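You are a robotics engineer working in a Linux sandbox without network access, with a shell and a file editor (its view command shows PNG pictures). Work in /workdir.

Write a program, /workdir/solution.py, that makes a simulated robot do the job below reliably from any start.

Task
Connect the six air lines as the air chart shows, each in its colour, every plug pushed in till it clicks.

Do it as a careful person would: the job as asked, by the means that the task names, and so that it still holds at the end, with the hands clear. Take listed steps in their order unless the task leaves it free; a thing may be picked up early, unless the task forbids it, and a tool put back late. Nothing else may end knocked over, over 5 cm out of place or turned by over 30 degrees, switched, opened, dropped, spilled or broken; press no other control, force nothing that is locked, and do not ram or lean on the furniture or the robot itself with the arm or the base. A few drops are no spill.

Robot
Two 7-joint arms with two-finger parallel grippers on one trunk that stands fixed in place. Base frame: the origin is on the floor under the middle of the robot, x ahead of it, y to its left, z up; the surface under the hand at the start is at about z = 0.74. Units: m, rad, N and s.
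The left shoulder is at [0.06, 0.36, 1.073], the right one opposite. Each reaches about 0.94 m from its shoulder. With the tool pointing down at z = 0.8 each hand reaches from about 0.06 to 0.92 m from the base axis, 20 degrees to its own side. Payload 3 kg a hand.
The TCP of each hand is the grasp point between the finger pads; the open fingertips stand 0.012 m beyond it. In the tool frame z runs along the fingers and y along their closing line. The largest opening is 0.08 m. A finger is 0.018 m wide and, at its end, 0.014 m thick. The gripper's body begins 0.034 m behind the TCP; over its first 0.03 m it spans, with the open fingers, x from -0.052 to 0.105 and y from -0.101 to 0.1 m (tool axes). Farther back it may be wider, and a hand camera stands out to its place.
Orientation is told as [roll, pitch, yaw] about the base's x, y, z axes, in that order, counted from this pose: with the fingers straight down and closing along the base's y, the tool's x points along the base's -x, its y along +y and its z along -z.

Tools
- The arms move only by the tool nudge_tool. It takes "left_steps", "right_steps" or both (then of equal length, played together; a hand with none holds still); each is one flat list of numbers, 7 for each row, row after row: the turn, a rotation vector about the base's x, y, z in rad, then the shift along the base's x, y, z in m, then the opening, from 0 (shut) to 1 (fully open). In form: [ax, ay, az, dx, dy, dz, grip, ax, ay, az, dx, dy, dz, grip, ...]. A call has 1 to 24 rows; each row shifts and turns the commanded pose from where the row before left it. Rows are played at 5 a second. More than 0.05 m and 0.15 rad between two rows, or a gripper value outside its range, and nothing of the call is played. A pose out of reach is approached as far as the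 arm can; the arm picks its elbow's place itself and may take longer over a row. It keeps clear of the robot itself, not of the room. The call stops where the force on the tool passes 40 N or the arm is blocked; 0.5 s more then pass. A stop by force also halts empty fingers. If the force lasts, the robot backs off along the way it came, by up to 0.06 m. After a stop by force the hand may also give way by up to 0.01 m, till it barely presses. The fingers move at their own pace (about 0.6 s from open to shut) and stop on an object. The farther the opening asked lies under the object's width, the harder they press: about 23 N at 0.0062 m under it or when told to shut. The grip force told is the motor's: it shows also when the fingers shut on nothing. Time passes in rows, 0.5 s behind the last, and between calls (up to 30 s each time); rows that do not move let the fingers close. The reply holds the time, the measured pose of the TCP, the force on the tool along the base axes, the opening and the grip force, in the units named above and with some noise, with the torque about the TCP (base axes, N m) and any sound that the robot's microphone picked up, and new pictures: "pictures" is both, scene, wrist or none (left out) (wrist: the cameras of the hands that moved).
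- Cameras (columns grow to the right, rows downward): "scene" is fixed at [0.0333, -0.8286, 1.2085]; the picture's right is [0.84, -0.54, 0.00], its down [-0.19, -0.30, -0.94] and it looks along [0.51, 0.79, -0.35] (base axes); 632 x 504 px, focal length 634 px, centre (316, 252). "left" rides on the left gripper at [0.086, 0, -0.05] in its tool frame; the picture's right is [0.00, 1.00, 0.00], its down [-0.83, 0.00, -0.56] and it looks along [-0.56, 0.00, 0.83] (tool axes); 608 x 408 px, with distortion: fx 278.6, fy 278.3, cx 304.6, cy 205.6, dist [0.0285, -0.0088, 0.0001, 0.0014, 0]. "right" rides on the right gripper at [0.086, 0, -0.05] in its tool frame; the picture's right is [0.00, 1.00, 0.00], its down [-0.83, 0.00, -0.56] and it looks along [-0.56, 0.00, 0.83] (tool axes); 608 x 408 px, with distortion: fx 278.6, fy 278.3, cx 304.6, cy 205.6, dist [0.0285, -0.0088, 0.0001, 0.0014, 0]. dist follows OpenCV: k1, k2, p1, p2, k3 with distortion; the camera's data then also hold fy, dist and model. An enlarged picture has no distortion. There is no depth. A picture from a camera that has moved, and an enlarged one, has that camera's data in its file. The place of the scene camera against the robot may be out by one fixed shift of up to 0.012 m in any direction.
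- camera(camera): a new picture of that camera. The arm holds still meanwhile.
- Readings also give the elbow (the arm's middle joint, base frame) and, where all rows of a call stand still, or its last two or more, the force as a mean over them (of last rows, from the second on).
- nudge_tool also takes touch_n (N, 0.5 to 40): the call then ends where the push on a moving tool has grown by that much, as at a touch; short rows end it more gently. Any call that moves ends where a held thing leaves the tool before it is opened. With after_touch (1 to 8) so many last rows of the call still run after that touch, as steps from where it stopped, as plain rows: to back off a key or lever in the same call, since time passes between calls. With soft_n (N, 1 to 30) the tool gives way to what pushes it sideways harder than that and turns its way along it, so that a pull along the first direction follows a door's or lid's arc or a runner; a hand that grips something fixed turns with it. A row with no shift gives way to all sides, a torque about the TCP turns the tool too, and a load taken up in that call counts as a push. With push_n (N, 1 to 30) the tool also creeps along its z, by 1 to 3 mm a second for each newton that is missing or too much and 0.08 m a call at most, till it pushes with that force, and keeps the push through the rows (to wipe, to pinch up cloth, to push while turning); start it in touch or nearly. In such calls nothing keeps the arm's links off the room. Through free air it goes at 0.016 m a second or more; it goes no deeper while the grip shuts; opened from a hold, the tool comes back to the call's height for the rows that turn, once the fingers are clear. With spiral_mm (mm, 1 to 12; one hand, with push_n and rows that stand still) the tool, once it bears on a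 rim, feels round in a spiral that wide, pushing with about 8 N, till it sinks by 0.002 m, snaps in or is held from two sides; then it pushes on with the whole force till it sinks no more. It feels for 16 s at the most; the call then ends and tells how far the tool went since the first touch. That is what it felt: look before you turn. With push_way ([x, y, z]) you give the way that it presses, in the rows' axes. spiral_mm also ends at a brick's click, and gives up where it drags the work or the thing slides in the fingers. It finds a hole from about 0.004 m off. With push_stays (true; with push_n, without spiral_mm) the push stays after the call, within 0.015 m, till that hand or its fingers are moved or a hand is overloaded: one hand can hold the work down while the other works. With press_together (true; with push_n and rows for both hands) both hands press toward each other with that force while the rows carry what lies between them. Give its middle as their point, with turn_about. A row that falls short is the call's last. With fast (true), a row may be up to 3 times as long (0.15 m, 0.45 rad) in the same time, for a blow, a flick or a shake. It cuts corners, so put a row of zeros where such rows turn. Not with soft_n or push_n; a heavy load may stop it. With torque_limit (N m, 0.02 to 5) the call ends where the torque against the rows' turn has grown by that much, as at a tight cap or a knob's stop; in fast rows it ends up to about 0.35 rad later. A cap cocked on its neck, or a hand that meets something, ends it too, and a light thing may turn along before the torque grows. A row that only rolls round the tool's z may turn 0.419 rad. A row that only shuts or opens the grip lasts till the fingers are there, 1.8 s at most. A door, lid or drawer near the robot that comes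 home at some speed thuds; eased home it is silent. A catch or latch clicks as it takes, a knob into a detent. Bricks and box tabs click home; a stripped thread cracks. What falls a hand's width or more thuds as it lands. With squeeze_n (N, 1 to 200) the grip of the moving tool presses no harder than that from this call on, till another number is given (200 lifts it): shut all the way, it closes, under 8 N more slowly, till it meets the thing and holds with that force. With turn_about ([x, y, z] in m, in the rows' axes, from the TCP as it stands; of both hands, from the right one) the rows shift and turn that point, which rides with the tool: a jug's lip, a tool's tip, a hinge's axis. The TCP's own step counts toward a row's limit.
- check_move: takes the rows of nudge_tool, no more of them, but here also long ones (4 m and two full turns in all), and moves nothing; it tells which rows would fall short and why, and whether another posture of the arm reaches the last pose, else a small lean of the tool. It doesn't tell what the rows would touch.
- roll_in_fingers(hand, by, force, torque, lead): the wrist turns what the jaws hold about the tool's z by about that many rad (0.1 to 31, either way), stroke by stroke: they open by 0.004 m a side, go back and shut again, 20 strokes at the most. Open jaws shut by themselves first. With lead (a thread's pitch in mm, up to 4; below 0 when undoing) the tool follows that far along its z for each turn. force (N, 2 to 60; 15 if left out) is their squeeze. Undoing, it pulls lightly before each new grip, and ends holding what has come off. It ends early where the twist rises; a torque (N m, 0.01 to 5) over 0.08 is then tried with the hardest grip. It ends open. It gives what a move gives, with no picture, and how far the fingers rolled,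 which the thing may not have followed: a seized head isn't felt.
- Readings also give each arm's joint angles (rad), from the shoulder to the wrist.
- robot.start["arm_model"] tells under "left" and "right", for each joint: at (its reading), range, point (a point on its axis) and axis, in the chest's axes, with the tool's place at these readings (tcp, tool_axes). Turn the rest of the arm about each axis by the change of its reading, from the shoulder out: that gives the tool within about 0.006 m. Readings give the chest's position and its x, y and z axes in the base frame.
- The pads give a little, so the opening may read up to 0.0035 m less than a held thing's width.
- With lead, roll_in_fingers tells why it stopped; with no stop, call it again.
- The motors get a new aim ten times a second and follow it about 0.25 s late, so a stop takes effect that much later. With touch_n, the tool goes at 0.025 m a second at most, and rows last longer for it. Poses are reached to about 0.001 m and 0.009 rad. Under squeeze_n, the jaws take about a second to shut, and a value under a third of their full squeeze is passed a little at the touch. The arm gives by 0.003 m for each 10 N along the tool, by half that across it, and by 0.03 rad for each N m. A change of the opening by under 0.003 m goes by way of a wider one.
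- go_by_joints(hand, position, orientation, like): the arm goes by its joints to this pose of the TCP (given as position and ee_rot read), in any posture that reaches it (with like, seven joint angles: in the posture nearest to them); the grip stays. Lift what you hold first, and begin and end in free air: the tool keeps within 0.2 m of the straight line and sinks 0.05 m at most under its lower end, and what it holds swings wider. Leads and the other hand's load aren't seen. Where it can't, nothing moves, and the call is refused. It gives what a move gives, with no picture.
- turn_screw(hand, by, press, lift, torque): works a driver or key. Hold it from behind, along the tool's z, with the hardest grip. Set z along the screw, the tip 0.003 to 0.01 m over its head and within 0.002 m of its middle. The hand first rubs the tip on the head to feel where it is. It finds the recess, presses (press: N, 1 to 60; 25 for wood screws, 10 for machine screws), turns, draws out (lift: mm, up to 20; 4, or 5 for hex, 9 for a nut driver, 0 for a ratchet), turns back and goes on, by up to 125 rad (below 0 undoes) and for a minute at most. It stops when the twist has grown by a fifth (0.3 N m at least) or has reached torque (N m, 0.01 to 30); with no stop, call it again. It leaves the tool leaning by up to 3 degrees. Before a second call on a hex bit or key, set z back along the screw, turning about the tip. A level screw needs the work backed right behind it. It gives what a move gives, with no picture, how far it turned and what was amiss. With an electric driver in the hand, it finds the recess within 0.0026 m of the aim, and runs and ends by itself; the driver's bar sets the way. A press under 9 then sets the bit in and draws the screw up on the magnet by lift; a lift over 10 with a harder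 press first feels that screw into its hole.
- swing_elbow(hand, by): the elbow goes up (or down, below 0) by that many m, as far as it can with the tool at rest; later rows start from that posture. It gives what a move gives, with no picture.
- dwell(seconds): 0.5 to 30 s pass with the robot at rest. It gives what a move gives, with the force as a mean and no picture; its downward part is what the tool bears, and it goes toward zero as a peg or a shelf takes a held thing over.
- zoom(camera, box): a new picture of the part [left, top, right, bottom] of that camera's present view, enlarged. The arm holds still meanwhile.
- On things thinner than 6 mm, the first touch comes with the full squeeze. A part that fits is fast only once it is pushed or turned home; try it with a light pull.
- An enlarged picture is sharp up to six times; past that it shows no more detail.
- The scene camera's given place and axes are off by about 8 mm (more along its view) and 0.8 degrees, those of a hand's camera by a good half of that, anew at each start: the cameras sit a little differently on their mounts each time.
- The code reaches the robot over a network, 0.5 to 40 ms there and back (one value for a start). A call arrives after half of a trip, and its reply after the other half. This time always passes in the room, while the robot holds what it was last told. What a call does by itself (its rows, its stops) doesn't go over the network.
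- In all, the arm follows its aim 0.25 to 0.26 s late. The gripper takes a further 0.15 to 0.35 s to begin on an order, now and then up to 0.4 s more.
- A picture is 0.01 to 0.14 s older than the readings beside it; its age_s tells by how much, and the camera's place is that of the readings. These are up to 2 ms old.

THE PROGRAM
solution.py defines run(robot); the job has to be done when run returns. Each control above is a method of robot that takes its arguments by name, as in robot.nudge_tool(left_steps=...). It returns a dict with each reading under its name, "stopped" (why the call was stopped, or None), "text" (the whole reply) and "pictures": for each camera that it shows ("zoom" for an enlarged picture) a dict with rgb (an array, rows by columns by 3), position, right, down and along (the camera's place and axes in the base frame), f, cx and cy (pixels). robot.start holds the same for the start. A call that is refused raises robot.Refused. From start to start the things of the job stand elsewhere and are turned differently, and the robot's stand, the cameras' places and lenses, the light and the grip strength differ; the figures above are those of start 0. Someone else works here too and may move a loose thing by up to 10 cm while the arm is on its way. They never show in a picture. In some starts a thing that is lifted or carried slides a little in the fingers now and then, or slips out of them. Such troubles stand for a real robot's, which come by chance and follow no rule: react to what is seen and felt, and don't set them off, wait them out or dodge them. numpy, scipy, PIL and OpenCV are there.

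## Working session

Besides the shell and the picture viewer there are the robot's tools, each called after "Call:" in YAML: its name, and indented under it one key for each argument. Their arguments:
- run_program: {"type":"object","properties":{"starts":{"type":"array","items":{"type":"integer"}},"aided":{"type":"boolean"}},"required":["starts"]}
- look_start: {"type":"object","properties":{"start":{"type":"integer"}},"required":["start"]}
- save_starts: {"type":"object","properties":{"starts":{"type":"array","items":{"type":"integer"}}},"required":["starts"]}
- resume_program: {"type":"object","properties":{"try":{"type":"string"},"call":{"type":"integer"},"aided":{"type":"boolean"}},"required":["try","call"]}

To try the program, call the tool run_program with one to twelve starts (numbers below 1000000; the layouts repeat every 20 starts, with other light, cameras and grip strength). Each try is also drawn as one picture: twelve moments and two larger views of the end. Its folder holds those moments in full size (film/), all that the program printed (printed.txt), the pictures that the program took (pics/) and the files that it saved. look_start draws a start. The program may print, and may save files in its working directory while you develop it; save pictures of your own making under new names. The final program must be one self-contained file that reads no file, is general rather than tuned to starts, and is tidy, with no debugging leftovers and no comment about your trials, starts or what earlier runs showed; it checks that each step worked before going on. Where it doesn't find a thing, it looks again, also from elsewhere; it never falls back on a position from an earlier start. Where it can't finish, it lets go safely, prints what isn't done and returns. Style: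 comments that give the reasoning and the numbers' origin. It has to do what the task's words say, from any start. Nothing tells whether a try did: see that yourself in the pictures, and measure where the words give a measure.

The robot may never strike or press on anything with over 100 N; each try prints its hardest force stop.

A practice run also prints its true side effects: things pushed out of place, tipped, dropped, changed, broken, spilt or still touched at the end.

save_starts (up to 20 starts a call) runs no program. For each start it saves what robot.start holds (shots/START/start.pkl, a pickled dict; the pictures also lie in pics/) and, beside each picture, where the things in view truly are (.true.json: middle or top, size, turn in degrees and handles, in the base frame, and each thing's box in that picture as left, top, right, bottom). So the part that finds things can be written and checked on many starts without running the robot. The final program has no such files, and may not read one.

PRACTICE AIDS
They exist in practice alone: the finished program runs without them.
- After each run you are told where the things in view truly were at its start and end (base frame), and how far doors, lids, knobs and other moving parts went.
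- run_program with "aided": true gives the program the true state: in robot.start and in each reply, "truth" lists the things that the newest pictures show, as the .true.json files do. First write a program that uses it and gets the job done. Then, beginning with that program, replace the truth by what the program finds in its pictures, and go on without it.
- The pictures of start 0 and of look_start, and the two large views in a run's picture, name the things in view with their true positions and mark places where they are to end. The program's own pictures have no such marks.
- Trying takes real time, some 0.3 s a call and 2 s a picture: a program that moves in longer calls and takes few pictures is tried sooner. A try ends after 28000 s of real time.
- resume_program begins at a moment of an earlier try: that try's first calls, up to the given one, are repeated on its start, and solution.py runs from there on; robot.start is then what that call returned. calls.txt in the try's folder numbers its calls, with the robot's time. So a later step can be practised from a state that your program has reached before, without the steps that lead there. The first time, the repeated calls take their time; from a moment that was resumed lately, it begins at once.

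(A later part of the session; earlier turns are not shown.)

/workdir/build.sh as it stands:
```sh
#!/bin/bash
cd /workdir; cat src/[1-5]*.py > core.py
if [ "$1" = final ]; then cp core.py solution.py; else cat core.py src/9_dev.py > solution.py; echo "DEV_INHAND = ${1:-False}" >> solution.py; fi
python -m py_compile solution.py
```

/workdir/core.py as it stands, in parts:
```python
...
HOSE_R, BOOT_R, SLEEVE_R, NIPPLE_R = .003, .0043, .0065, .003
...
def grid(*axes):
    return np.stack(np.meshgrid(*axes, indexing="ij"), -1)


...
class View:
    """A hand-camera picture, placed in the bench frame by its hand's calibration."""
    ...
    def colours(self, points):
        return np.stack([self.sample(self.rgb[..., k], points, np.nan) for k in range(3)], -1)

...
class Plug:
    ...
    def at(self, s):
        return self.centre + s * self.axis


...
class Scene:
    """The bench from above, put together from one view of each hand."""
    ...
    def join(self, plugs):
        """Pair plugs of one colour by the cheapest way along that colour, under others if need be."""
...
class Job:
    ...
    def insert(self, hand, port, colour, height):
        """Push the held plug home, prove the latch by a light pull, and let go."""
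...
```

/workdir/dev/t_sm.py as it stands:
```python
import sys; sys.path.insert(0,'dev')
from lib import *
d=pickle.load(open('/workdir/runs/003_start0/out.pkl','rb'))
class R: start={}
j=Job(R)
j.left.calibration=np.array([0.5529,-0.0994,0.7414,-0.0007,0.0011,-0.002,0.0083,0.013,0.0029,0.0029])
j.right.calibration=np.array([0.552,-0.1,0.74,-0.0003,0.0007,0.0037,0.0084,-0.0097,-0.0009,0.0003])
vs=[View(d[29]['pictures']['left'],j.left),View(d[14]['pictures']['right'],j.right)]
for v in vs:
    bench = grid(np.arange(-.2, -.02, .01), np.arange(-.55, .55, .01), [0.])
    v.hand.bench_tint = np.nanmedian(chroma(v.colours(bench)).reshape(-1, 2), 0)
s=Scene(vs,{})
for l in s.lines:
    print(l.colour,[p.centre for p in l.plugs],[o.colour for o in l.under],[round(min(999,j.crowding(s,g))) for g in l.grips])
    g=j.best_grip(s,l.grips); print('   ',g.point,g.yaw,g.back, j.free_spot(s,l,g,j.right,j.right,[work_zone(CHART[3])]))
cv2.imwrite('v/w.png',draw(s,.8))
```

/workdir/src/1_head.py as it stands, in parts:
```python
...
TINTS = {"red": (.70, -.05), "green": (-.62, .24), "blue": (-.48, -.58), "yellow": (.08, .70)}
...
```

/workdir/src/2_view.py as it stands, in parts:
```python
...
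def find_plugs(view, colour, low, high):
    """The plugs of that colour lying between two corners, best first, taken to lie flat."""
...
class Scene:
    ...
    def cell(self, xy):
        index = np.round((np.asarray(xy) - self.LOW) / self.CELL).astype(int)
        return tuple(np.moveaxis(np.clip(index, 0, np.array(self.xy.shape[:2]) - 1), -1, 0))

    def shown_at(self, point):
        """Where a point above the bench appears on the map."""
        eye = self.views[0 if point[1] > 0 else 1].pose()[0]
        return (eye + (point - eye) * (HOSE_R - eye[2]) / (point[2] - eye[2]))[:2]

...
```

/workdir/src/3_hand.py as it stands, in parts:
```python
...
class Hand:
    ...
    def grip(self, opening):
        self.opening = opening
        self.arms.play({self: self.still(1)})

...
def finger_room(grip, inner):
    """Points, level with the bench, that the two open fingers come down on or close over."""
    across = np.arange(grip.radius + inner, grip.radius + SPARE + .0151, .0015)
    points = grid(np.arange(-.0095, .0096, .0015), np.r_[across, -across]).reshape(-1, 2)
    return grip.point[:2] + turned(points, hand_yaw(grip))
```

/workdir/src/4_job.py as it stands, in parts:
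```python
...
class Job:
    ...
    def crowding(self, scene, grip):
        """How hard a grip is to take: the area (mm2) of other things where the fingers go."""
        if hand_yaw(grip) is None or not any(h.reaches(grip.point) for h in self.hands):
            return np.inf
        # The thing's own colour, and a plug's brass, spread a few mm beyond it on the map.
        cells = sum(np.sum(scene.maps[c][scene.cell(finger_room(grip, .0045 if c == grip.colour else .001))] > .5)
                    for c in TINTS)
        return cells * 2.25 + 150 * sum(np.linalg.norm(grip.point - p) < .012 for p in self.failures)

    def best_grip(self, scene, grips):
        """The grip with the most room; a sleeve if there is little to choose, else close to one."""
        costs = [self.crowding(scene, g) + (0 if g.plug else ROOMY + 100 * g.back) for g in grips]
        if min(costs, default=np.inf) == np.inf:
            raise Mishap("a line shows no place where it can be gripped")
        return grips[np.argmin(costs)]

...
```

```bash
cd /workdir; python - <<'E'
p='src/4_job.py'; s=open(p).read()
old=s[s.index("        # The thing's own colour, and a plug's"):s.index("    def best_grip")]
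new='''        # On the map the thing itself is shifted by its height and blurred by a few mm.
        own = finger_room(grip, .0045) + scene.shown_at(grip.point) - grip.point[:2]
        cells = sum(np.sum(scene.maps[c][scene.cell(own if c == grip.colour else finger_room(grip, .001))] > .5)
                    for c in TINTS)
        return cells * 2.25 + 150 * sum(np.linalg.norm(grip.point - p) < .012 for p in self.failures)

'''
s=s.replace(old,new); open(p,'w').write(s)
E
./build.sh True; python dev/t_sm.py | cut -c1-130 | grep -v '^ '
```

```text
red [array([-0.1198, -0.1727,  0.0065]), array([-0.1266, -0.2536,  0.0065])] [] [142, 58, 130, 122, 104, 68, 34, 9, 0, 0, 0, 0, 0,
red [array([0.0614, 0.5075, 0.0065]), array([0.0346, 0.4221, 0.0065])] [] [0, 999, 0, 0, 0, 0, 0, 0, 0, 0, 0, 0, 0, 0, 0, 0, 0, 0,
green [array([-0.056 ,  0.2947,  0.0065]), array([-0.0467,  0.2056,  0.0065])] [] [0, 0, 0, 0, 0, 0, 0, 0, 0, 0, 0, 0, 0, 0, 0, 0,
green [array([-0.0455, -0.2274,  0.0065]), array([-0.0877, -0.3067,  0.0065])] ['red'] [0, 0, 0, 0, 0, 0, 4, 18, 52, 122, 189, 245
blue [array([-0.1404,  0.1353,  0.0065]), array([-0.1622,  0.0486,  0.0065])] [] [0, 0, 0, 0, 0, 0, 0, 0, 0, 0, 0, 0, 0, 0, 0, 0, 
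yellow [array([-0.1277, -0.03  ,  0.0065]), array([-0.1166, -0.1186,  0.0065])] [] [0, 0, 0, 0, 0, 0, 0, 0, 0, 0, 0, 0, 0, 0, 0, 0
```

Call:
run_program:
  starts: [0,1,2,3]
  aided: true

```text
start 0: the program ran to its end; ended at 619 s after 298 calls; force stops 0; side effects: none; picture: runs/009_start0/film.png
truly, at the start (base frame, m): blue air line middle [0.315, 0.012, 0.744]; blue air plug middle [0.413, 0.034, 0.747], turned -104.0 degrees; blue air plug middle [0.391, -0.053, 0.747], turned -104.0 degrees; red air line middle [0.518, 0.391, 0.744]; red air plug middle [0.617, 0.407, 0.747], turned -108.0 degrees; red air plug middle [0.589, 0.321, 0.747], turned -107.0 degrees; green air line middle [0.415, 0.139, 0.744]; green air plug middle [0.499, 0.194, 0.747], turned -84.0 degrees; green air plug middle [0.508, 0.104, 0.747], turned -84.0 degrees; red air line middle [0.342, -0.308, 0.746]; red air plug middle [0.435, -0.272, 0.747], turned -94.0 degrees; red air plug middle [0.427, -0.353, 0.747], turned -90.0 degrees; green air line middle [0.409, -0.326, 0.744]; green air plug middle [0.509, -0.327, 0.747], turned -118.0 degrees; green air plug middle [0.466, -0.407, 0.747], turned -117.0 degrees; yellow air line middle [0.345, -0.184, 0.744]
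truly, at the end (base frame, m): blue air line middle [0.453, 0.21, 0.771]; blue air plug middle [0.542, 0.25, 0.776], turned -90.0 degrees; blue air plug middle [0.542, 0.169, 0.776], turned -90.0 degrees; red air line middle [0.454, 0.083, 0.769]; red air plug middle [0.542, 0.135, 0.776], turned -90.0 degrees; red air plug middle [0.542, 0.029, 0.776], turned -90.0 degrees; green air line middle [0.454, 0.043, 0.771]; green air plug middle [0.542, 0.101, 0.776], turned -90.0 degrees; green air plug middle [0.542, -0.015, 0.776], turned -90.0 degrees; red air line middle [0.456, -0.261, 0.768]; red air plug middle [0.539, -0.186, 0.776], turned -89.0 degrees; red air plug middle [0.542, -0.335, 0.776], turned -91.0 degrees; green air line middle [0.452, -0.265, 0.772]; green air plug middle [0.542, -0.229, 0.776], turned -90.0 degrees; green air plug middle [0.542, -0.301, 0.776], turned -90.0 degrees; yellow air line middle [0.453, -0.409, 0.769]
blue line from P to REGULATOR OUT: connected
red line from 1 to VICE A CLAMP: connected
green line from 2 to VICE A OPEN: connected
red line from 4 to VICE B CLAMP: connected
green line from 3 to VICE B OPEN: connected
yellow line from 5 to BLOWER IN: connected

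start 1: the program ran to its end; ended at 676 s after 321 calls; force stops 0; side effects: none; picture: runs/009_start1/film.png
truly, at the start (base frame, m): blue air line middle [0.42, 0.014, 0.748]; blue air plug middle [0.473, 0.094, 0.747], turned -59.0 degrees; blue air plug middle [0.508, 0.042, 0.747], turned -45.0 degrees; red air line middle [0.437, 0.398, 0.744]; red air plug middle [0.503, 0.473, 0.747], turned -68.0 degrees; red air plug middle [0.537, 0.39, 0.747], turned -68.0 degrees; green air line middle [0.458, 0.166, 0.744]; green air plug middle [0.507, 0.25, 0.747], turned -55.0 degrees; green air plug middle [0.56, 0.177, 0.747], turned -55.0 degrees; red air line middle [0.434, -0.097, 0.748]; red air plug middle [0.531, -0.069, 0.747], turned -101.0 degrees; red air plug middle [0.511, -0.158, 0.747], turned -101.0 degrees; green air line middle [0.352, -0.258, 0.743]; green air plug middle [0.44, -0.211, 0.747], turned -89.0 degrees; green air plug middle [0.442, -0.301, 0.747], turned -89.0 degrees; yellow air line middle [0.362, -0.051, 0.745]
truly, at the end (base frame, m): blue air line middle [0.503, 0.31, 0.771]; blue air plug middle [0.592, 0.35, 0.776], turned -91.0 degrees; blue air plug middle [0.592, 0.269, 0.776], turned -90.0 degrees; red air line middle [0.504, 0.183, 0.769]; red air plug middle [0.592, 0.235, 0.776], turned -90.0 degrees; red air plug middle [0.592, 0.129, 0.776], turned -90.0 degrees; green air line middle [0.504, 0.147, 0.771]; green air plug middle [0.592, 0.201, 0.776], turned -90.0 degrees; green air plug middle [0.592, 0.085, 0.776], turned -90.0 degrees; red air line middle [0.508, -0.16, 0.77]; red air plug middle [0.592, -0.085, 0.776], turned -89.0 degrees; red air plug middle [0.592,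 -0.235, 0.776], turned -91.0 degrees; green air line middle [0.502, -0.165, 0.774]; green air plug middle [0.592, -0.129, 0.776], turned -90.0 degrees; green air plug middle [0.592, -0.201, 0.776], turned -90.0 degrees; yellow air line middle [0.503, -0.309, 0.77]
there is no room to lay a yellow line aside; looking again
a finger came down on something beside the yellow line; looking again
blue line from P to REGULATOR OUT: connected
red line from 1 to VICE A CLAMP: connected
green line from 2 to VICE A OPEN: connected
red line from 4 to VICE B CLAMP: connected
green line from 3 to VICE B OPEN: connected
yellow line from 5 to BLOWER IN: connected

start 2: the program ran to its end; ended at 667 s after 313 calls; force stops 0; side effects: none; picture: runs/009_start2/film.png
truly, at the start (base frame, m): blue air line middle [0.513, 0.108, 0.744]; blue air plug middle [0.599, 0.16, 0.747], turned -86.0 degrees; blue air plug middle [0.606, 0.07, 0.747], turned -86.0 degrees; red air line middle [0.545, 0.487, 0.744]; red air plug middle [0.641, 0.513, 0.747], turned -102.0 degrees; red air plug middle [0.623, 0.425, 0.747], turned -101.0 degrees; green air line middle [0.43, 0.385, 0.744]; green air plug middle [0.53, 0.398, 0.747], turned -110.0 degrees; green air plug middle [0.499, 0.313, 0.747], turned -110.0 degrees; red air line middle [0.403, -0.057, 0.743]; red air plug middle [0.499, -0.028, 0.748], turned -100.0 degrees; red air plug middle [0.483, -0.118, 0.747], turned -101.0 degrees; green air line middle [0.509, -0.224, 0.744]; green air plug middle [0.59, -0.165, 0.747], turned -81.0 degrees; green air plug middle [0.604, -0.254, 0.747], turned -81.0 degrees; yellow air line middle [0.513, -0.04, 0.744]
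truly, at the end (base frame, m): blue air line middle [0.553, 0.36, 0.77]; blue air plug middle [0.642, 0.4, 0.776], turned -90.0 degrees; blue air plug middle [0.642, 0.319, 0.776], turned -90.0 degrees; red air line middle [0.554, 0.234, 0.768]; red air plug middle [0.642, 0.285, 0.776], turned -90.0 degrees; red air plug middle [0.642, 0.179, 0.776], turned -91.0 degrees; green air line middle [0.554, 0.193, 0.771]; green air plug middle [0.642, 0.251, 0.776], turned -90.0 degrees; green air plug middle [0.642, 0.135, 0.776], turned -90.0 degrees; red air line middle [0.558, -0.11, 0.768]; red air plug middle [0.642, -0.035, 0.776], turned -89.0 degrees; red air plug middle [0.642, -0.185, 0.776], turned -91.0 degrees; green air line middle [0.552, -0.117, 0.772]; green air plug middle [0.642, -0.079, 0.776], turned -90.0 degrees; green air plug middle [0.642, -0.151, 0.776], turned -89.0 degrees; yellow air line middle [0.553, -0.259, 0.77]
blue line from P to REGULATOR OUT: connected
red line from 1 to VICE A CLAMP: connected
green line from 2 to VICE A OPEN: connected
red line from 4 to VICE B CLAMP: connected
green line from 3 to VICE B OPEN: connected
yellow line from 5 to BLOWER IN: connected

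start 3: the program ran to its end; ended at 616 s after 279 calls; force stops 1, the hardest at 52 N; side effects: al red2 line b is still touched; al red2 line is still touched; picture: runs/009_start3/film.png
truly, at the start (base frame, m): blue air line middle [0.376, -0.017, 0.746]; blue air plug middle [0.44, 0.059, 0.747], turned -67.0 degrees; blue air plug middle [0.475, -0.021, 0.747], turned -66.0 degrees; red air line middle [0.439, 0.401, 0.744]; red air plug middle [0.53, 0.441, 0.747], turned -93.0 degrees; red air plug middle [0.526, 0.351, 0.747], turned -93.0 degrees; green air line middle [0.455, 0.246, 0.744]; green air plug middle [0.554, 0.263, 0.747], turned -107.0 degrees; green air plug middle [0.527, 0.177, 0.747], turned -107.0 degrees; red air line middle [0.423, -0.216, 0.744]; red air plug middle [0.522, -0.231, 0.747], turned -126.0 degrees; red air plug middle [0.47, -0.305, 0.747], turned -126.0 degrees; green air line middle [0.465, -0.396, 0.744]; green air plug middle [0.559, -0.359, 0.747], turned -96.0 degrees; green air plug middle [0.55, -0.449, 0.747], turned -96.0 degrees; yellow air line middle [0.475, -0.034, 0.744]
truly, at the end (base frame, m): blue air line middle [0.503, 0.26, 0.77]; blue air plug middle [0.592, 0.3, 0.776], turned -90.0 degrees; blue air plug middle [0.592, 0.219, 0.776], turned -90.0 degrees; red air line middle [0.504, 0.132, 0.769]; red air plug middle [0.592, 0.185, 0.776], turned -90.0 degrees; red air plug middle [0.592, 0.079, 0.776], turned -90.0 degrees; green air line middle [0.504, 0.093, 0.772]; green air plug middle [0.592, 0.151, 0.776], turned -90.0 degrees; green air plug middle [0.592, 0.035, 0.776], turned -90.0 degrees; red air line middle [0.535, -0.196, 0.912]; red air plug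 middle [0.591, -0.138, 0.78], turned -83.0 degrees; red air plug middle [0.541, -0.276, 1.051], turned -152.0 degrees; green air line middle [0.522, -0.188, 0.834]; green air plug middle [0.592, -0.179, 0.776], turned -90.0 degrees; green air plug middle [0.48, -0.225, 0.765], turned -146.0 degrees; yellow air line middle [0.441, -0.552, 0.744]
a finger came down on something beside the blue line; looking again
a finger came down on something beside the green line; looking again
a finger came down on something beside the green line; looking again
a finger came down on something beside the green line; looking again
a finger came down on something beside the green line; looking again
a finger came down on something beside the green line; looking again
a finger came down on something beside the green line; looking again
a finger came down on something beside the green line; looking again
a move was stopped: stopped in row 13 (right hand): the force on the tool passed its limit at 52 N (the readings are from after the stop); the commanded pose is now the measured one; looking again
Stopped: too many mishaps
blue line from P to REGULATOR OUT: connected
red line from 1 to VICE A CLAMP: connected
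green line from 2 to VICE A OPEN: connected
red line from 4 to VICE B CLAMP: connected
green line from 3 to VICE B OPEN: NOT connected
yellow line from 5 to BLOWER IN: NOT connected
```

```bash
cd /workdir; ls runs; tail -qn1 runs/0{09,10,11,12}*/log.txt
```

```text
002_start0
003_start0
004_start0
005_start0
006_start0
007_start0
008_start0
009_start0
009_start1
009_start2
009_start3
real 972 cpu 92
real 1039 cpu 111
real 1039 cpu 97
real 958 cpu 112tail: cannot open 'runs/010*/log.txt' for reading: No such file or directory
tail: cannot open 'runs/011*/log.txt' for reading: No such file or directory
tail: cannot open 'runs/012*/log.txt' for reading: No such file or directory
```

```bash
cd /workdir; cat > dev/lg.sh <<'E'
#!/bin/bash
# usage: lg.sh run_dir from_call to_call
awk -v a=${2:-0} -v b=${3:-99999} '{ if (match($0,/call [0-9]+/)) c=substr($0,RSTART+5,RLENGTH-5)+0; if (c>=a && c<=b) print }' runs/$1/log.txt | sed -e "s/'//g" -e 's/stopped in row/row/' -e 's/  */ /g' | cut -c1-${W:-260}
E
chmod +x dev/lg.sh; dev/lg.sh 009_start0 160 262
```

```text
LOOK call 166 t 348.1 dump 36 r(-104,-334,13)(-89,-362,45) | g(-21,-470,0)(-5,-529,16) | y(-125,-29,7)(-114,-118,6)
 located (y, [-125.1, -28.3, 5.5], 8, 0, 0.002) dump 37 []
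 took call 173 [-0.1338 -0.0286 0.0142 0.002 -0.004 0.1272] w 0.0122 []
 lay [ 0.06 -0.46 0. 0. 0. 1.5708]
LOOK call 182 t 384.0 dump 39 r(-104,-334,14)(-89,-363,45) | g(-21,-470,0)(-5,-529,15) | y(59,-452,88)(134,-455,96) | y(133,-561,-100)
 located (r, [-104.5, -334.5, 5.7], 14, 0, 0.001) dump 40 [(r, [-0.1057, -0.3346, 0.007], 14.0, 0)]
 took call 189 [-0.1137 -0.3363 0.0127 -0.002 -0.003 0.2512] w 0.0125 [(r, [-0.1057, -0.3346, 0.007], 15.0, 0)]
 insert call 193 [-0.0592 -0.0859 0.0497 0. -0.003 0.0022] w 0.0123 [(r, [-0.0507, -0.0866, 0.043], 0.0, 0)]
 push from [-0.0364 -0.0854 0.0431 -0.007 0. 0.0002]
 call 198 t 424.8 [the right went: [0.0033, -0.0008, 0.0021], row 4 (right hand): sank; ] F [1.7, 1.2, -1.4] w 0.0122 p [0.53, -0.1858, 0.7859]
 push to [-0.0223 -0.0856 0.0452 0. 0.011 0.0212]
 call 199 t 425.9 [row 3 (right hand): touch; ] F [0.8, 0.7, -0.2] w 0.0122 p [0.5299, -0.1858, 0.7859]
 call 200 t 426.9 [row 2 (right hand): touch; ] F [0.3, 0.3, 0.2] w 0.0122 p [0.5299, -0.1858, 0.7859]
LOOK call 203 t 432.1 dump 43 r(-98,-227,-46) | g(-21,-470,0)(-5,-529,16) | y(59,-453,88)(135,-456,95)
 located (r, [-98.5, -226.4, 5.9], -47, 1, 0.001) dump 44 [(r, [-0.0987, -0.2276, 0.007], -47.0, 0)]
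 took call 210 [-0.1048 -0.2202 0.0134 0.005 0.002 -0.8168] w 0.0124 [(r, [-0.0997, -0.2286, 0.007], -47.0, 0)]
 insert call 212 [-0.0565 -0.2355 0.0802 -0.004 -0.003 -0.0068] w 0.0124 [(r, [-0.0477, -0.2366, 0.073], -1.0, 0)]
 push from [-0.0364 -0.2355 0.0425 0.009 0.002 0.0002]
 call 217 t 459.1 [the right went: [0.0062, 0.0003, 0.0004], heard: snap, row 4 (right hand): sank; ] F [-0.8, -0.3, 0.3] w 0.0121 p [0.5323, -0.3348, 0.7835]
 push to [-0.02 -0.2346 0.0428 0.002 0.016 -0.0068]
 call 218 t 460.6 [row 5 (right hand): touch; ] F [0.8, -0.1, 0.9] w 0.0121 p [0.5322, -0.3348, 0.7835]
LOOK call 221 t 465.4 dump 47 g(-20,-470,0)(-4,-529,16) | y(59,-452,88)(135,-455,96)
 located (g, [-21.4, -470.7, 6.1], 1, 0, 0.002) dump 48 [(g, [-0.0217, -0.4716, 0.007], 1.0, 0)]
 took call 228 [-0.03 -0.4702 0.0128 0. 0. 0.0122] w 0.0123 [(g, [-0.0217, -0.4706, 0.007], 0.0, 0)]
 insert call 232 [-0.0599 -0.1296 0.0497 0. 0.002 -0.0028] w 0.0123 [(g, [-0.0517, -0.1306, 0.044], 0.0, 0)]
 push from [-0.0364 -0.1297 0.0411 0. 0. -0.0048]
 call 237 t 501.6 [the right went: [0.0064, -0.0001, 0.0007], heard: snap, row 4 (right hand): sank; ] F [-1.0, 0.8, -0.3] w 0.0123 p [0.5323, -0.2292, 0.7828]
 push to [-0.02 -0.129 0.0421 0. 0.023 0.0072]
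 call 238 t 503.0 [row 4 (right hand): touch; ] F [-0.5, 0.2, 0.1] w 0.0123 p [0.5323, -0.2292, 0.7828]
LOOK call 241 t 507.7 dump 51 g(-86,-273,-44) | y(59,-453,88)(135,-455,95)
 located (g, [-86.2, -273.9, 5.8], -45, 1, 0.002) dump 52 [(g, [-0.0867, -0.2746, 0.007], -45.0, 0)]
 took call 248 [-0.092 -0.267 0.0143 0.002 -0.005 -0.7778] w 0.0123 [(g, [-0.0867, -0.2746, 0.006], -45.0, 0)]
 insert call 250 [-0.0564 -0.2009 0.08 -0.005 0. 0.0052] w 0.0123 [(g, [-0.0487, -0.2016, 0.072], 0.0, 0)]
 push from [-0.0354 -0.2008 0.0434 0.009 -0.001 -0.0018]
 call 255 t 535.0 [the right went: [0.0067, -0.0002, 0.0006], heard: snap, row 4 (right hand): sank; ] F [-0.6, 0.4, -0.7] w 0.0123 p [0.5329, -0.3012, 0.7853]
 push to [-0.0194 -0.201 0.0446 0.008 0.032 0.0002]
 call 256 t 536.3 [row 4 (right hand): touch; ] F [-0.4, 0.1, 0.7] w 0.0123 p [0.5329, -0.3012, 0.7853]
LOOK call 259 t 541.4 dump 55 y(59,-453,89)(135,-455,95)
 located (y, [59.6, -452.8, 6.3], 88, 1, 0.003) dump 56 []
```

```bash
cd /workdir; dev/lg.sh 009_start3 186 290
```

```text
 call 189 t 404.0 [the right went: [0.0062, 0.0001, 0.0004], heard: snap, row 4 (right hand): sank; ] F [-1.7, 0.0, 0.3] w 0.0119 p [0.5819, -0.1348, 0.784]
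 push to [-0.0213 -0.0848 0.0423 -0.009 0.01 -0.0029]
 call 190 t 405.6 [row 5 (right hand): touch; ] F [-0.3, -0.4, -1.5] w 0.0119 p [0.5819, -0.1348, 0.784]
LOOK call 193 t 411.4 dump 42 r(-57,-207,-26) | g(-44,-309,-5)(-53,-398,-5) | y(-73,-471,-9)(-74,-540,1)
 located (r, [-56.6, -207.1, 5.4], -26, 1, 0.001) dump 43 [(r, [-0.0564, -0.2065, 0.007], -26.0, 0)]
 took call 200 [-0.0645 -0.2028 0.0125 -0.005 0.007 -0.4469] w 0.0117 [(r, [-0.0564, -0.2065, 0.007], -26.0, 0)]
 insert call 202 [-0.0549 -0.2333 0.0809 0.002 -0.005 -0.0019] w 0.0117 [(r, [-0.0454, -0.2325, 0.075], 0.0, 0)]
 push from [-0.036 -0.2348 0.0422 -0.002 0.002 -0.0069]
 call 207 t 435.4 [the right went: [0.0091, 0.0, 0.0001], heard: snap, row 4 (right hand): sank; ] F [-1.0, -0.5, 0.1] w 0.0117 p [0.5833, -0.2849, 0.7834]
 push to [-0.0195 -0.2349 0.0417 0. 0.007 -0.0069]
 call 208 t 437.0 [row 5 (right hand): touch; ] F [0.3, 0.9, 0.2] w 0.0117 p [0.5833, -0.2849, 0.7834]
LOOK call 211 t 441.9 dump 46 g(-44,-309,-5)(-53,-398,-5) | y(-73,-471,-8)(-73,-540,1)
 located (g, [-44.5, -309.0, 6.4], -5, 1, 0.002) dump 47 [(g, [-0.0434, -0.3085, 0.007], -6.0, 0)]
 took call 218 [-0.0539 -0.3082 0.0135 -0.003 0. -0.1009] w 0.0118 [(g, [-0.0434, -0.3085, 0.007], -6.0, 0)]
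 insert call 222 [-0.0584 -0.1275 0.0516 -0.002 0. 0.0021] w 0.0117 [(g, [-0.0474, -0.1265, 0.045], 0.0, 4)]
 push from [-0.0369 -0.129 0.0433 0. -0.001 0.0021]
 call 227 t 476.6 [the right went: [0.0068, 0.0001, 0.0009], heard: snap, row 4 (right hand): sank; ] F [0.1, -0.7, -1.4] w 0.0117 p [0.5824, -0.1789, 0.7853]
 push to [-0.0207 -0.1289 0.0436 -0.005 0.033 -0.0049]
 call 228 t 477.8 [row 3 (right hand): touch; ] F [-0.1, 0.4, -0.2] w 0.0117 p [0.5823, -0.1789, 0.7853]
LOOK call 231 t 482.9 dump 50 g(-47,-248,-22) | y(-73,-471,-9)(-73,-540,1)
 located (g, [-47.6, -248.7, 6.1], -22, 0, 0.004) dump 51 [(g, [-0.0474, -0.2485, 0.007], -22.0, 0)]
 call 236 t 494.9 [row 3 (right hand): touch; ] F [-2.3, -0.9, 9.4] w 0.0233 p [0.5471, -0.2963, 0.7788]
MISHAP call 236 a finger came down on something beside the green line
LOOK call 237 t 497.4 dump 52 g(-47,-248,-22) | y(-73,-471,-9)(-76,-540,0)
 draw_back
 hose green [-0.1435 -0.2026 0.003 ] -0.6645 0.096 [-0.1441 -0.2034 0.003 ] dump 53
 call 241 t 510.5 [row 8 (right hand): touch; ] F [0.4, -0.4, 2.5] w 0.0168 p [0.4604, -0.2548, 0.7585]
MISHAP call 241 a finger came down on something beside the green line
LOOK call 242 t 513.8 dump 54 g(-46,-248,-22) | y(-73,-471,-9)(-73,-540,1)
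 draw_back
 hose green [-0.13 -0.2114 0.003 ] -0.5452 0.081 [-0.1305 -0.2122 0.003 ] dump 55
 call 246 t 525.4 [row 8 (right hand): touch; ] F [1.1, -0.6, 1.8] w 0.0168 p [0.4735, -0.2631, 0.7587]
MISHAP call 246 a finger came down on something beside the green line
LOOK call 247 t 529.4 dump 56 g(-47,-248,-23) | y(-73,-470,-9)(-73,-539,1)
 draw_back
 hose green [-0.0955 -0.2278 0.003 ] -0.4197 0.041 [-0.0957 -0.2283 0.003 ] dump 57
 call 251 t 540.6 [row 8 (right hand): touch; ] F [1.5, -0.2, 2.4] w 0.0168 p [0.5082, -0.2787, 0.7622]
MISHAP call 251 a finger came down on something beside the green line
LOOK call 252 t 544.0 dump 58 g(-47,-248,-21) | y(-73,-471,-10)(-75,-540,1)
 draw_back
 hose green [-0.109 -0.2224 0.003 ] -0.4593 0.056 [-0.109 -0.2224 0.003 ] dump 59
 call 256 t 556.2 [row 9 (right hand): touch; ] F [1.4, -0.7, 2.5] w 0.0168 p [0.4957, -0.2722, 0.7584]
MISHAP call 256 a finger came down on something beside the green line
LOOK call 257 t 558.9 dump 60 g(-46,-249,-23) | y(-73,-471,-8)(-73,-540,1)
 draw_back
 hose green [-0.142 -0.2032 0.003 ] -0.6933 0.096 [-0.1426 -0.204 0.003 ] dump 61
 call 261 t 571.2 [row 9 (right hand): touch; ] F [0.6, 0.3, 1.8] w 0.0168 p [0.4606, -0.2523, 0.7582]
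MISHAP call 261 a finger came down on something beside the green line
LOOK call 262 t 574.4 dump 62 g(-47,-249,-23) | y(-73,-471,-9)(-73,-540,1)
 draw_back
 hose green [-0.1315 -0.2114 0.003 ] -0.5535 0.081 [-0.1318 -0.2118 0.003 ] dump 63
 call 266 t 586.3 [row 9 (right hand): touch; ] F [0.4, -0.7, 1.9] w 0.0168 p [0.4714, -0.2617, 0.7582]
MISHAP call 266 a finger came down on something beside the green line
LOOK call 267 t 590.0 dump 64 g(-47,-248,-22) | y(-72,-471,-8)(-75,-540,2)
 draw_back
 hose green [-0.0865 -0.2323 0.003 ] -0.4038 0.031 [-0.0865 -0.2323 0.003 ] dump 65
 took call 273 [-0.0859 -0.2338 0.0121 0.002 0.003 -0.4029] w 0.0048 []
 call 279 t 615.8 [heard: pop, stops so far: 1, the hardest at 52 N, row 13 (right hand): the force on the tool passed its limit at 52 N (the readings are from after the stop); ] F [0.6, -0.8, -0.3] w 0.0188 p [0.5428, 0.178, 1.0628]
MISHAP call 279 a move was stopped: row 13 (right hand): the force on the tool passed its limit at 52 N (the readings are from after the stop); the commanded pose is now the measured one
real 958 cpu 112
```

```bash
cd /workdir; cat > dev/lib.py <<'E'
import sys,pickle,glob,time; sys.path.insert(0,'/workdir')
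from core import *
np.set_printoptions(precision=4,suppress=True,linewidth=170)
class H:
    def __init__(s,cal,tint=None,side=None): s.calibration=np.array(cal,float); s.bench_tint=tint; s.side=side
def unpack(d): return View({**d['data'],'rgb':cv2.imdecode(d['data']['rgb'],1)[:,:,::-1]},H(d['cal'],d['tint'],d['side']))
def img(d): return cv2.imdecode(d['data']['rgb'],1)
def load(n,s='*'): return pickle.load(open(glob.glob(f'/workdir/runs/{int(n):03d}_start{s}/dump.pkl')[0],'rb'))
def scene(e): return Scene([unpack(v) for v in e[1]],e[2])
def draw(s,scale=1.0,yr=(.66,-.66),marks=True):
    cells=grid(np.arange(.2,-.34,-.001/scale),np.arange(yr[0],yr[1],-.001/scale),[HOSE_R])[:,:,0]
    im=np.nan_to_num(np.where(cells[...,1:2]>0,*(v.colours(cells) for v in s.views)))[:,:,::-1].astype(np.uint8).copy()
    px=lambda p:(int((yr[0]-p[1])*1000*scale),int((.2-p[0])*1000*scale))
    for l in s.lines if marks else []:
        for p in l.course[::3]: cv2.circle(im,px(p),0,(255,255,255),-1)
        for k,p in enumerate(l.plugs):
            if p.port: continue
            cv2.line(im,px(p.at(0)),px(p.at(.04)),(255,0,255) if k else (255,255,0),1);cv2.putText(im,'%d'%(p.misfit*100),px(p.at(.045)),0,.35,(0,0,0))
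        if l.under: cv2.putText(im,l.colour[0]+'<'+''.join(o.colour[0] for o in l.under),px(l.course.mean(0)),0,.45,(0,0,0),1)
    return im
E
cat > dev/t1.py <<'E'
import sys; sys.path.insert(0,'dev')
from lib import *
A=load(9,3);B=load(9,0)
a=draw(scene(A[50]),1.6,(0,-.38),0)[270:620];b=draw(scene(B[51]),1.6,(0,-.38),0)[270:620]
cv2.imwrite('v/w.png',np.vstack([np.hstack([a,b]),np.hstack([img(A[51][1][1]),img(A[65][1][0])])]))
E
python dev/t1.py; for s in 0 1 2 3; do grep LOOK runs/009_start$s/log.txt | grep -oE "[rgby]\([-0-9,]+\)( |$)" | tr -d '\n'; echo; done; ls runs/009_start3/film
```

```text
b(-95,207,-47) r(-101,92,-49) g(-100,59,-49) y(133,-561,-100)r(-98,-227,-46) g(-86,-273,-44) y(-99,-412,-48)
g(-163,-210,0) g(-161,-300,1) g(98,506,0) g(99,506,-1) b(-49,236,-21) r(-105,89,-50) g(-93,59,-45) r(-110,-231,-53) g(-91,-273,-47) y(-83,-406,-40)
b(-49,229,-22) r(-109,87,-52) g(-103,52,-52) r(-99,-227,-48) g(-81,-273,-44) y(-99,-411,-48)
b(-93,202,-48) b(-93,202,-49) b(-96,202,-48) r(-107,87,-51) g(-107,51,-54) r(-57,-207,-26) g(-47,-248,-22) g(-47,-248,-22) g(-46,-248,-22) g(-47,-248,-23) g(-47,-248,-21) g(-46,-249,-23) g(-47,-249,-23) g(-47,-248,-22) 
00_0s.png
01_38s.png
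02_69s.png
03_94s.png
04_121s.png
05_158s.png
06_202s.png
07_255s.png
08_322s.png
09_404s.png
10_505s.png
11_616s.png
```

View /workdir/v/w.png

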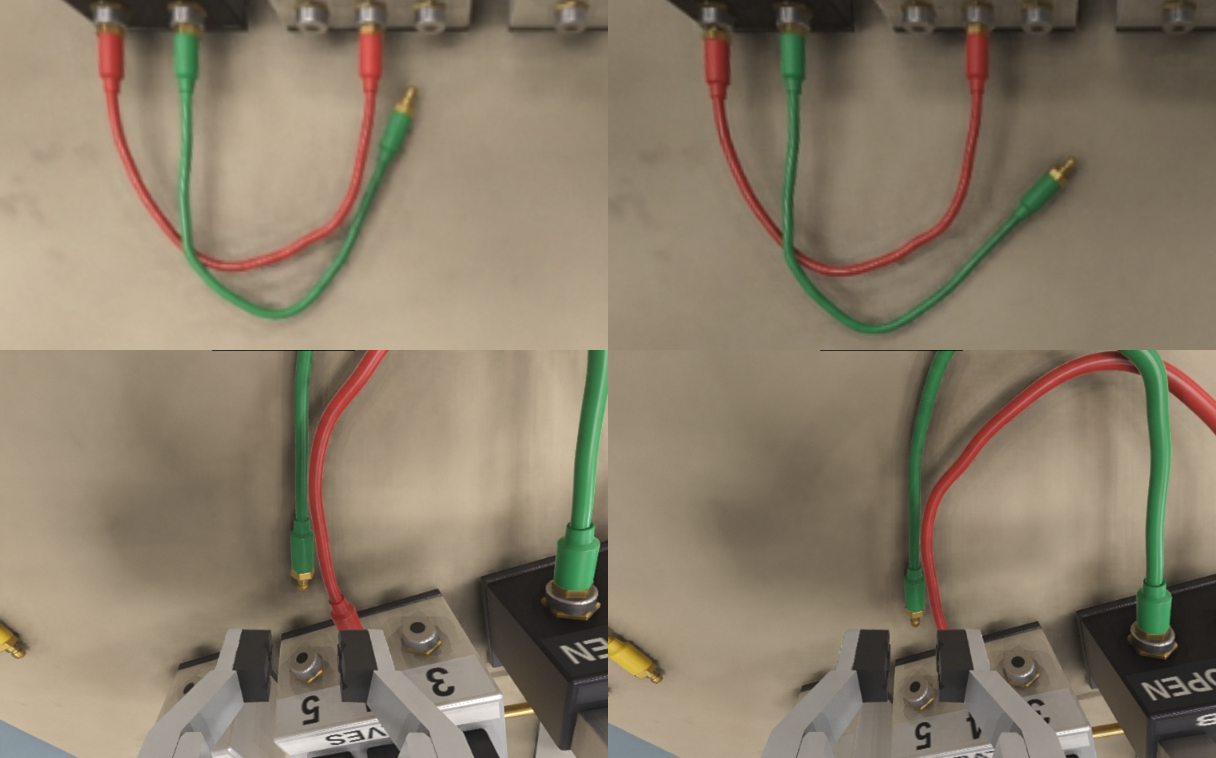

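View /workdir/runs/009_start3/film.png

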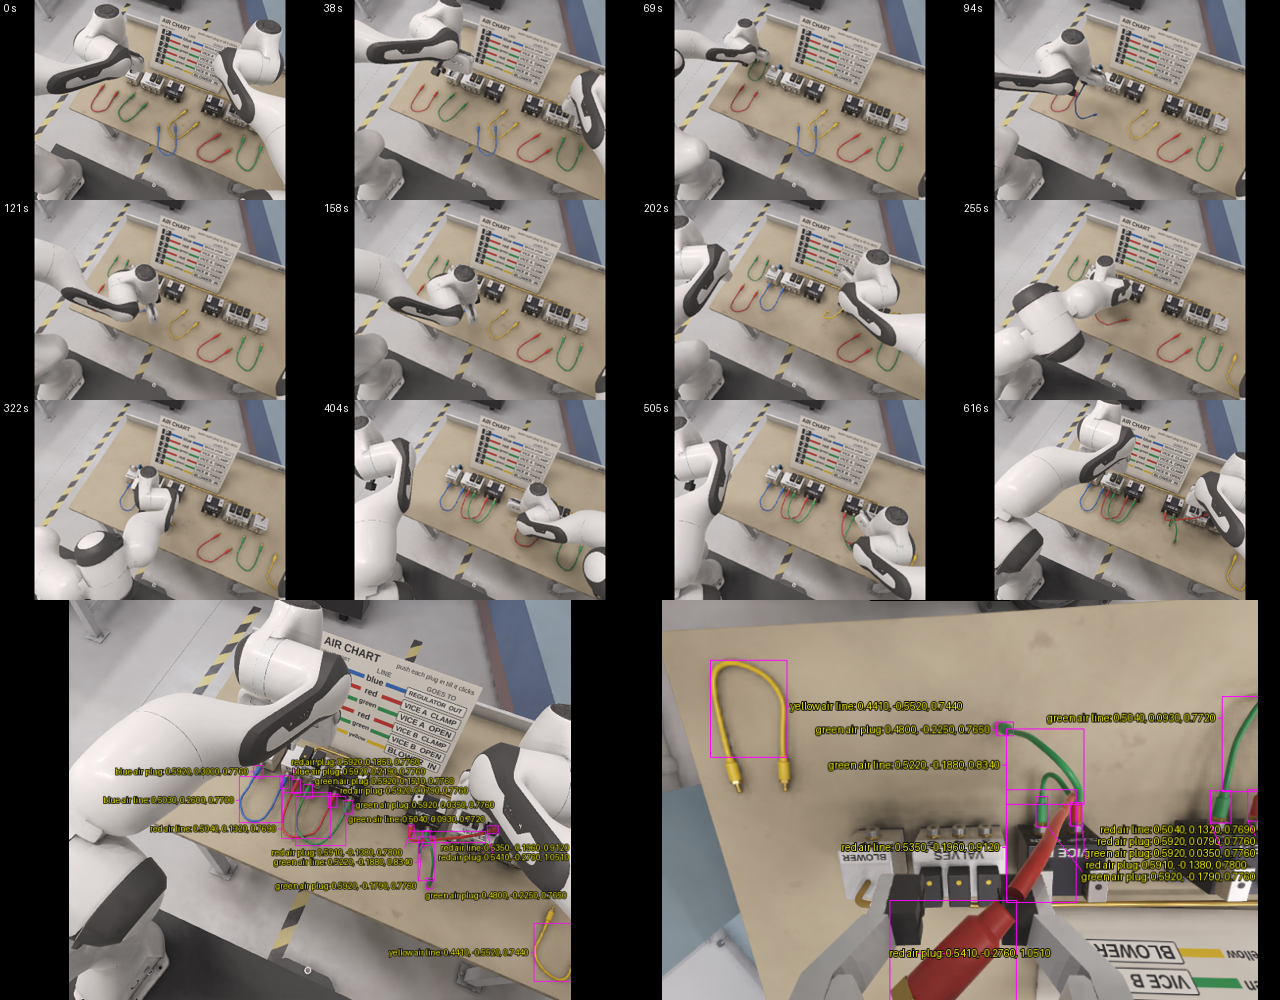

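```bash
cd /workdir; cat > dev/t1.py <<'E'
import sys; sys.path.insert(0,'dev')
from lib import *
for s in range(4):
    D=load(9,s)
    for i,e in enumerate(D):
        if e[0]=='inhand' and e[4]=='insert' and e[2][2]<.06:
            v=unpack(e[1][0]); col=D[i-2][2]
            ps=find_plugs(v,col,(-.2,e[2][1]-.2),(-.02,e[2][1]-.05))
            t=D[i-1]
            print(s,i,col,v.hand.side,'took',t[2][[0,1,2,5]],'ins',e[2][:3],[( ((p.centre-e[2][:3])[:2]*1000).round(),round(np.degrees(p.yaw))) for p in ps[:1]])
E
python dev/t1.py
```

```text
0 9 blue left took [-0.149   0.1362  0.0128 -0.2456] ins [-0.0597  0.3502  0.0489] []
0 17 red left took [ 0.0553  0.5101  0.0134 -0.3106] ins [-0.0596  0.2356  0.0492] []
0 25 green left took [-0.1188  0.4528  0.0132 -1.5636] ins [-0.0608  0.2014  0.0499] []
0 42 red right took [-0.1137 -0.3363  0.0127  0.2512] ins [-0.0592 -0.0859  0.0497] []
0 50 green right took [-0.03   -0.4702  0.0128  0.0122] ins [-0.0599 -0.1296  0.0497] []
0 58 yellow right took [ 0.0591 -0.4615  0.0117  1.5402] ins [-0.0596 -0.2688  0.0492] []
1 15 blue left took [-0.1369  0.0882  0.0137  0.5541] ins [-0.0598  0.3508  0.05  ] [(array([-13., -99.]), -12)]
1 29 red left took [-0.1086  0.4986  0.0147 -0.0269] ins [-0.0605  0.234   0.0501] []
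1 37 green left took [ 0.0898  0.5093  0.0137 -0.0029] ins [-0.0604  0.2007  0.0499] []
1 48 red right took [-0.0719 -0.3518  0.0134 -0.0723] ins [-0.0599 -0.0842  0.0498] []
1 56 green right took [ 0.059  -0.4597  0.0129  1.5717] ins [-0.0602 -0.1294  0.0491] []
1 64 yellow right took [-0.0285 -0.471   0.0123  0.0077] ins [-0.0607 -0.269   0.0494] []
2 12 blue left took [-0.0634  0.1107  0.0136  0.0783] ins [-0.0604  0.3468  0.0518] [(array([  -8., -104.]), -12)]
2 20 red left took [-0.0517  0.504   0.0146  0.0303] ins [-0.0593  0.2367  0.0495] []
2 28 green left took [ 0.1282  0.4613  0.0148 -1.6167] ins [-0.0595  0.2014  0.0498] []
2 45 red right took [-0.1064 -0.4551  0.0142 -0.1126] ins [-0.0608 -0.0844  0.0524] []
2 53 green right took [-0.0727 -0.3107  0.0129 -0.0236] ins [-0.0587 -0.1302  0.0501] []
2 61 yellow right took [-0.0291 -0.4568  0.0132  1.5594] ins [-0.0588 -0.2684  0.0502] []
3 9 blue left took [-0.1718  0.1044  0.0136  0.403 ] ins [-0.0621  0.3496  0.0485] []
3 25 red left took [-0.0823  0.4906  0.014  -0.046 ] ins [-0.06    0.234   0.0506] []
3 33 green left took [ 0.121   0.512   0.0143 -0.039 ] ins [-0.0589  0.2001  0.0475] []
3 41 red right took [-0.0891 -0.1752  0.0129 -0.6209] ins [-0.0589 -0.0849  0.05  ] [(array([ -16., -109.]), -16)]
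3 49 green right took [-0.0539 -0.3082  0.0135 -0.1009] ins [-0.0584 -0.1275  0.0516] [(array([ -13., -107.]), -14)]
```

```bash
cd /workdir; cat > dev/t1.py <<'E'
import sys; sys.path.insert(0,'dev')
from lib import *
rows=[]
for s,i in ((0,9),(2,12),(1,15)):
    D=load(9,s)
    r=[cv2.resize(img(D[k][1][0]),None,fx=.62,fy=.62,interpolation=cv2.INTER_AREA) for k in (i-1,i)]
    a=draw(scene(D[i+1]),1.,(.42,.1),0)[190:190+r[0].shape[0]]
    rows.append(np.hstack(r+[a]))
cv2.imwrite('v/w.png',np.vstack(rows))
E
python dev/t1.py; dev/lg.sh 009_start2 14 62;  dev/lg.sh 009_start1 14 80
```

```text
 took call 15 [-0.0227 0.4634 0.0134 0.002 -0.002 -0.1997] w 0.0124 [(r, [-0.01, 0.4619, 0.007], -12.0, 0)]
 lay [-0.05 0.5 0. 0. 0. 0. ]
LOOK call 23 t 62.8 dump 6 r(-41,500,0)(-28,422,7) | r(-154,-77,-12)(-170,-168,-13) | g(-124,346,-20)(-154,261,-20) | g(-62,-214,8)(-49,-303,7) | b(-52,108,5)(-45,18,4) | y(-70,-19,18)(-42,-104,18)<r
 located (g, [-123.7, 347.4, 5.2], -20, 2, 0.002) dump 7 [(g, [-0.121, 0.3489, 0.007], -20.0, 0)]
 took call 30 [-0.1317 0.3483 0.0136 0.002 -0.004 -0.3397] w 0.0122 [(g, [-0.122, 0.3469, 0.007], -20.0, 0)]
 lay [ 0.13 0.46 0. 0. 0. -1.5708]
LOOK call 39 t 99.3 dump 9 r(-41,500,1)(-28,422,6) | r(-154,-77,-13)(-170,-168,-13) | g(-63,-215,8)(-49,-303,8) | g(126,447,-95)(55,452,-85) | b(-52,108,4)(-46,18,4) | y(-70,-19,18)(-41,-104,18)<r
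 located (b, [-54.1, 109.6, 7.0], 4, -1, 0.006) dump 10 [(b, [-0.052, 0.1109, 0.007], 4.0, 0)]
 took call 46 [-0.0634 0.1107 0.0136 0.004 -0.002 0.0783] w 0.0121 [(b, [-0.052, 0.1119, 0.007], 4.0, 0)]
 insert call 50 [-0.0604 0.3468 0.0518 0.002 0.002 0.0063] w 0.0121 [(b, [-0.047, 0.3469, 0.045], 0.0, 0)]
 push from [-0.0359 0.3495 0.042 0.002 0. 0.0063]
 call 55 t 131.5 [the left went: [0.0061, 0.0003, 0.0004], heard: snap, row 4 (left hand): sank; ] F [-0.7, 0.2, 1.1] w 0.0121 p [0.6316, 0.4, 0.7831]
 push to [-0.0216 0.3507 0.0425 0. 0.014 0.0063]
 call 56 t 132.8 [row 4 (left hand): touch; ] F [-0.1, 0.0, 0.7] w 0.0121 p [0.6316, 0.4, 0.783]
LOOK call 59 t 138.0 dump 13 r(-41,500,0)(-28,422,6) | r(-154,-77,-12)(-170,-168,-13) | g(-63,-214,8)(-49,-303,8) | g(127,447,-95)(56,452,-84) | b(-49,229,-22) | y(-70,-18,18)(-42,-104,18)<r
 located (b, [-50.0, 231.3, 5.9], -23, 0, 0.006) dump 14 [(b, [-0.048, 0.2319, 0.007], -23.0, 0)]
 took call 15 [-0.1109 0.4692 0.0127 -0.003 -0.002 0.3831] w 0.0119 [(r, [-0.0989, 0.4734, 0.007], 21.0, 0)]
 lay [-0.11 0.5 0. 0. 0. 0. ]
LOOK call 23 t 68.8 dump 6 r(-98,497,-1)(-95,418,3) | r(-71,-67,-10)(-92,-157,-11)<y | g(-95,248,34)(-43,175,34) | g(-162,-209,1)(-161,-299,1) | b(-128,92,33)(-94,41,45) | y(-154,-77,-50)(-182,-126,-29)<r | y(-237,-97,-29)(-265,-16,-153)
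 located (g, [-96.0, 249.8, 6.6], 35, 0, 0.005) dump 7 [(g, [-0.0949, 0.2514, 0.007], 35.0, 0)]
 took call 30 [-0.1027 0.245 0.0141 -0.002 0.005 0.6101] w 0.0119 [(g, [-0.0939, 0.2504, 0.007], 34.0, 0)]
 lay [0.09 0.51 0. 0. 0. 0. ]
LOOK call 38 t 102.7 dump 9 r(-98,497,-1)(-96,419,1) | r(-72,-68,-11)(-91,-157,-12)<y<y | g(-162,-210,2)(-161,-300,1) | g(98,507,-1)(108,435,7) | b(-129,91,33)(-94,40,44)<y | y(-155,-76,-51)(-181,-127,-29)<r | y(-236,-98,-29)<b
MISHAP call 38 there is no room to lay a yellow line aside
LOOK call 39 t 107.9 dump 10 r(-98,496,-2)(-95,419,3) | r(-72,-68,-11)(-92,-157,-10)<y | g(98,506,-1)(107,434,7) | g(-163,-210,0) | g(-161,-300,1) | b(-128,92,33)(-94,41,44)<y | y(-155,-77,-50)(-182,-126,-29)<r | y(-259,-83,147)<r
 located (y, [-154.5, -77.4, 7.6], -46, -4, 0.005) dump 11 []
 call 44 t 122.0 [row 9 (right hand): touch; ] F [0.3, 0.5, 1.1] w 0.024 p [0.4406, -0.0713, 0.7582]
MISHAP call 44 a finger came down on something beside the yellow line
LOOK call 45 t 125.3 dump 12 r(-98,497,-1)(-96,419,4) | r(-71,-68,-10)(-92,-158,-12)<y | g(-162,-211,0)(-161,-300,0) | g(98,506,0) | b(-128,91,33)(-94,41,45) | y(-153,-76,-51)(-181,-127,-30)<r | y(-264,-15,-157)<r
 located (b, [-129.5, 93.0, 6.8], 32, -4, 0.007) dump 13 [(b, [-0.1289, 0.0954, 0.007], 31.0, -4)]
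 took call 52 [-0.1369 0.0882 0.0137 0.002 0. 0.5541] w 0.0119 [(b, [-0.1289, 0.0944, 0.007], 31.0, -3)]
 insert call 56 [-0.0598 0.3508 0.05 -0.005 0.002 -0.0009] w 0.0119 [(b, [-0.0489, 0.3514, 0.044], -1.0, -3)]
 push from [-0.036 0.3504 0.041 -0.005 0. -0.0009]
 call 61 t 157.7 [the left went: [0.0127, 0.0011, 0.0013], heard: snap, row 4 (left hand): sank; ] F [-0.6, -0.5, -0.5] w 0.0119 p [0.583, 0.3502, 0.7837]
 push to [-0.0211 0.3515 0.0423 0. 0. -0.0009]
 call 62 t 159.4 [row 6 (left hand): touch; ] F [-0.2, -0.2, 0.8] w 0.0119 p [0.583, 0.3502, 0.7837]
LOOK call 65 t 164.2 dump 16 r(-98,497,-1)(-96,419,4) | r(-63,-68,-20)(-94,-160,-23)<y | g(-162,-210,2)(-161,-300,1) | g(99,506,-1) | b(-49,236,-21) | y(-107,-55,-82)(-185,-88,-75)<r
 located (b, [-50.3, 238.7, 6.2], -21, 0, 0.007) dump 17 [(b, [-0.0489, 0.2394, 0.007], -21.0, 0)]
 took call 72 [-0.0588 0.2415 0.0137 0.002 0. -0.3739] w 0.0118 [(b, [-0.0499, 0.2384, 0.007], -21.0, 0)]
 insert call 74 [-0.0556 0.2682 0.0794 -0.005 -0.004 0.0001] w 0.0118 [(b, [-0.0449, 0.2684, 0.072], 0.0, 0)]
 push from [-0.0361 0.2689 0.0434 0.003 -0.002 0.0011]
 call 79 t 188.1 [the left went: [0.0065, 0.0002, 0.0005], heard: snap, row 4 (left hand): sank; ] F [-1.1, 0.1, 0.8] w 0.0118 p [0.584, 0.2688, 0.7845]
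 push to [-0.0196 0.2701 0.0431 0.005 0.016 -0.0009]
 call 80 t 189.8 [row 6 (left hand): touch; ] F [-0.4, -0.3, 0.9] w 0.0118 p [0.584, 0.2688, 0.7845]
```

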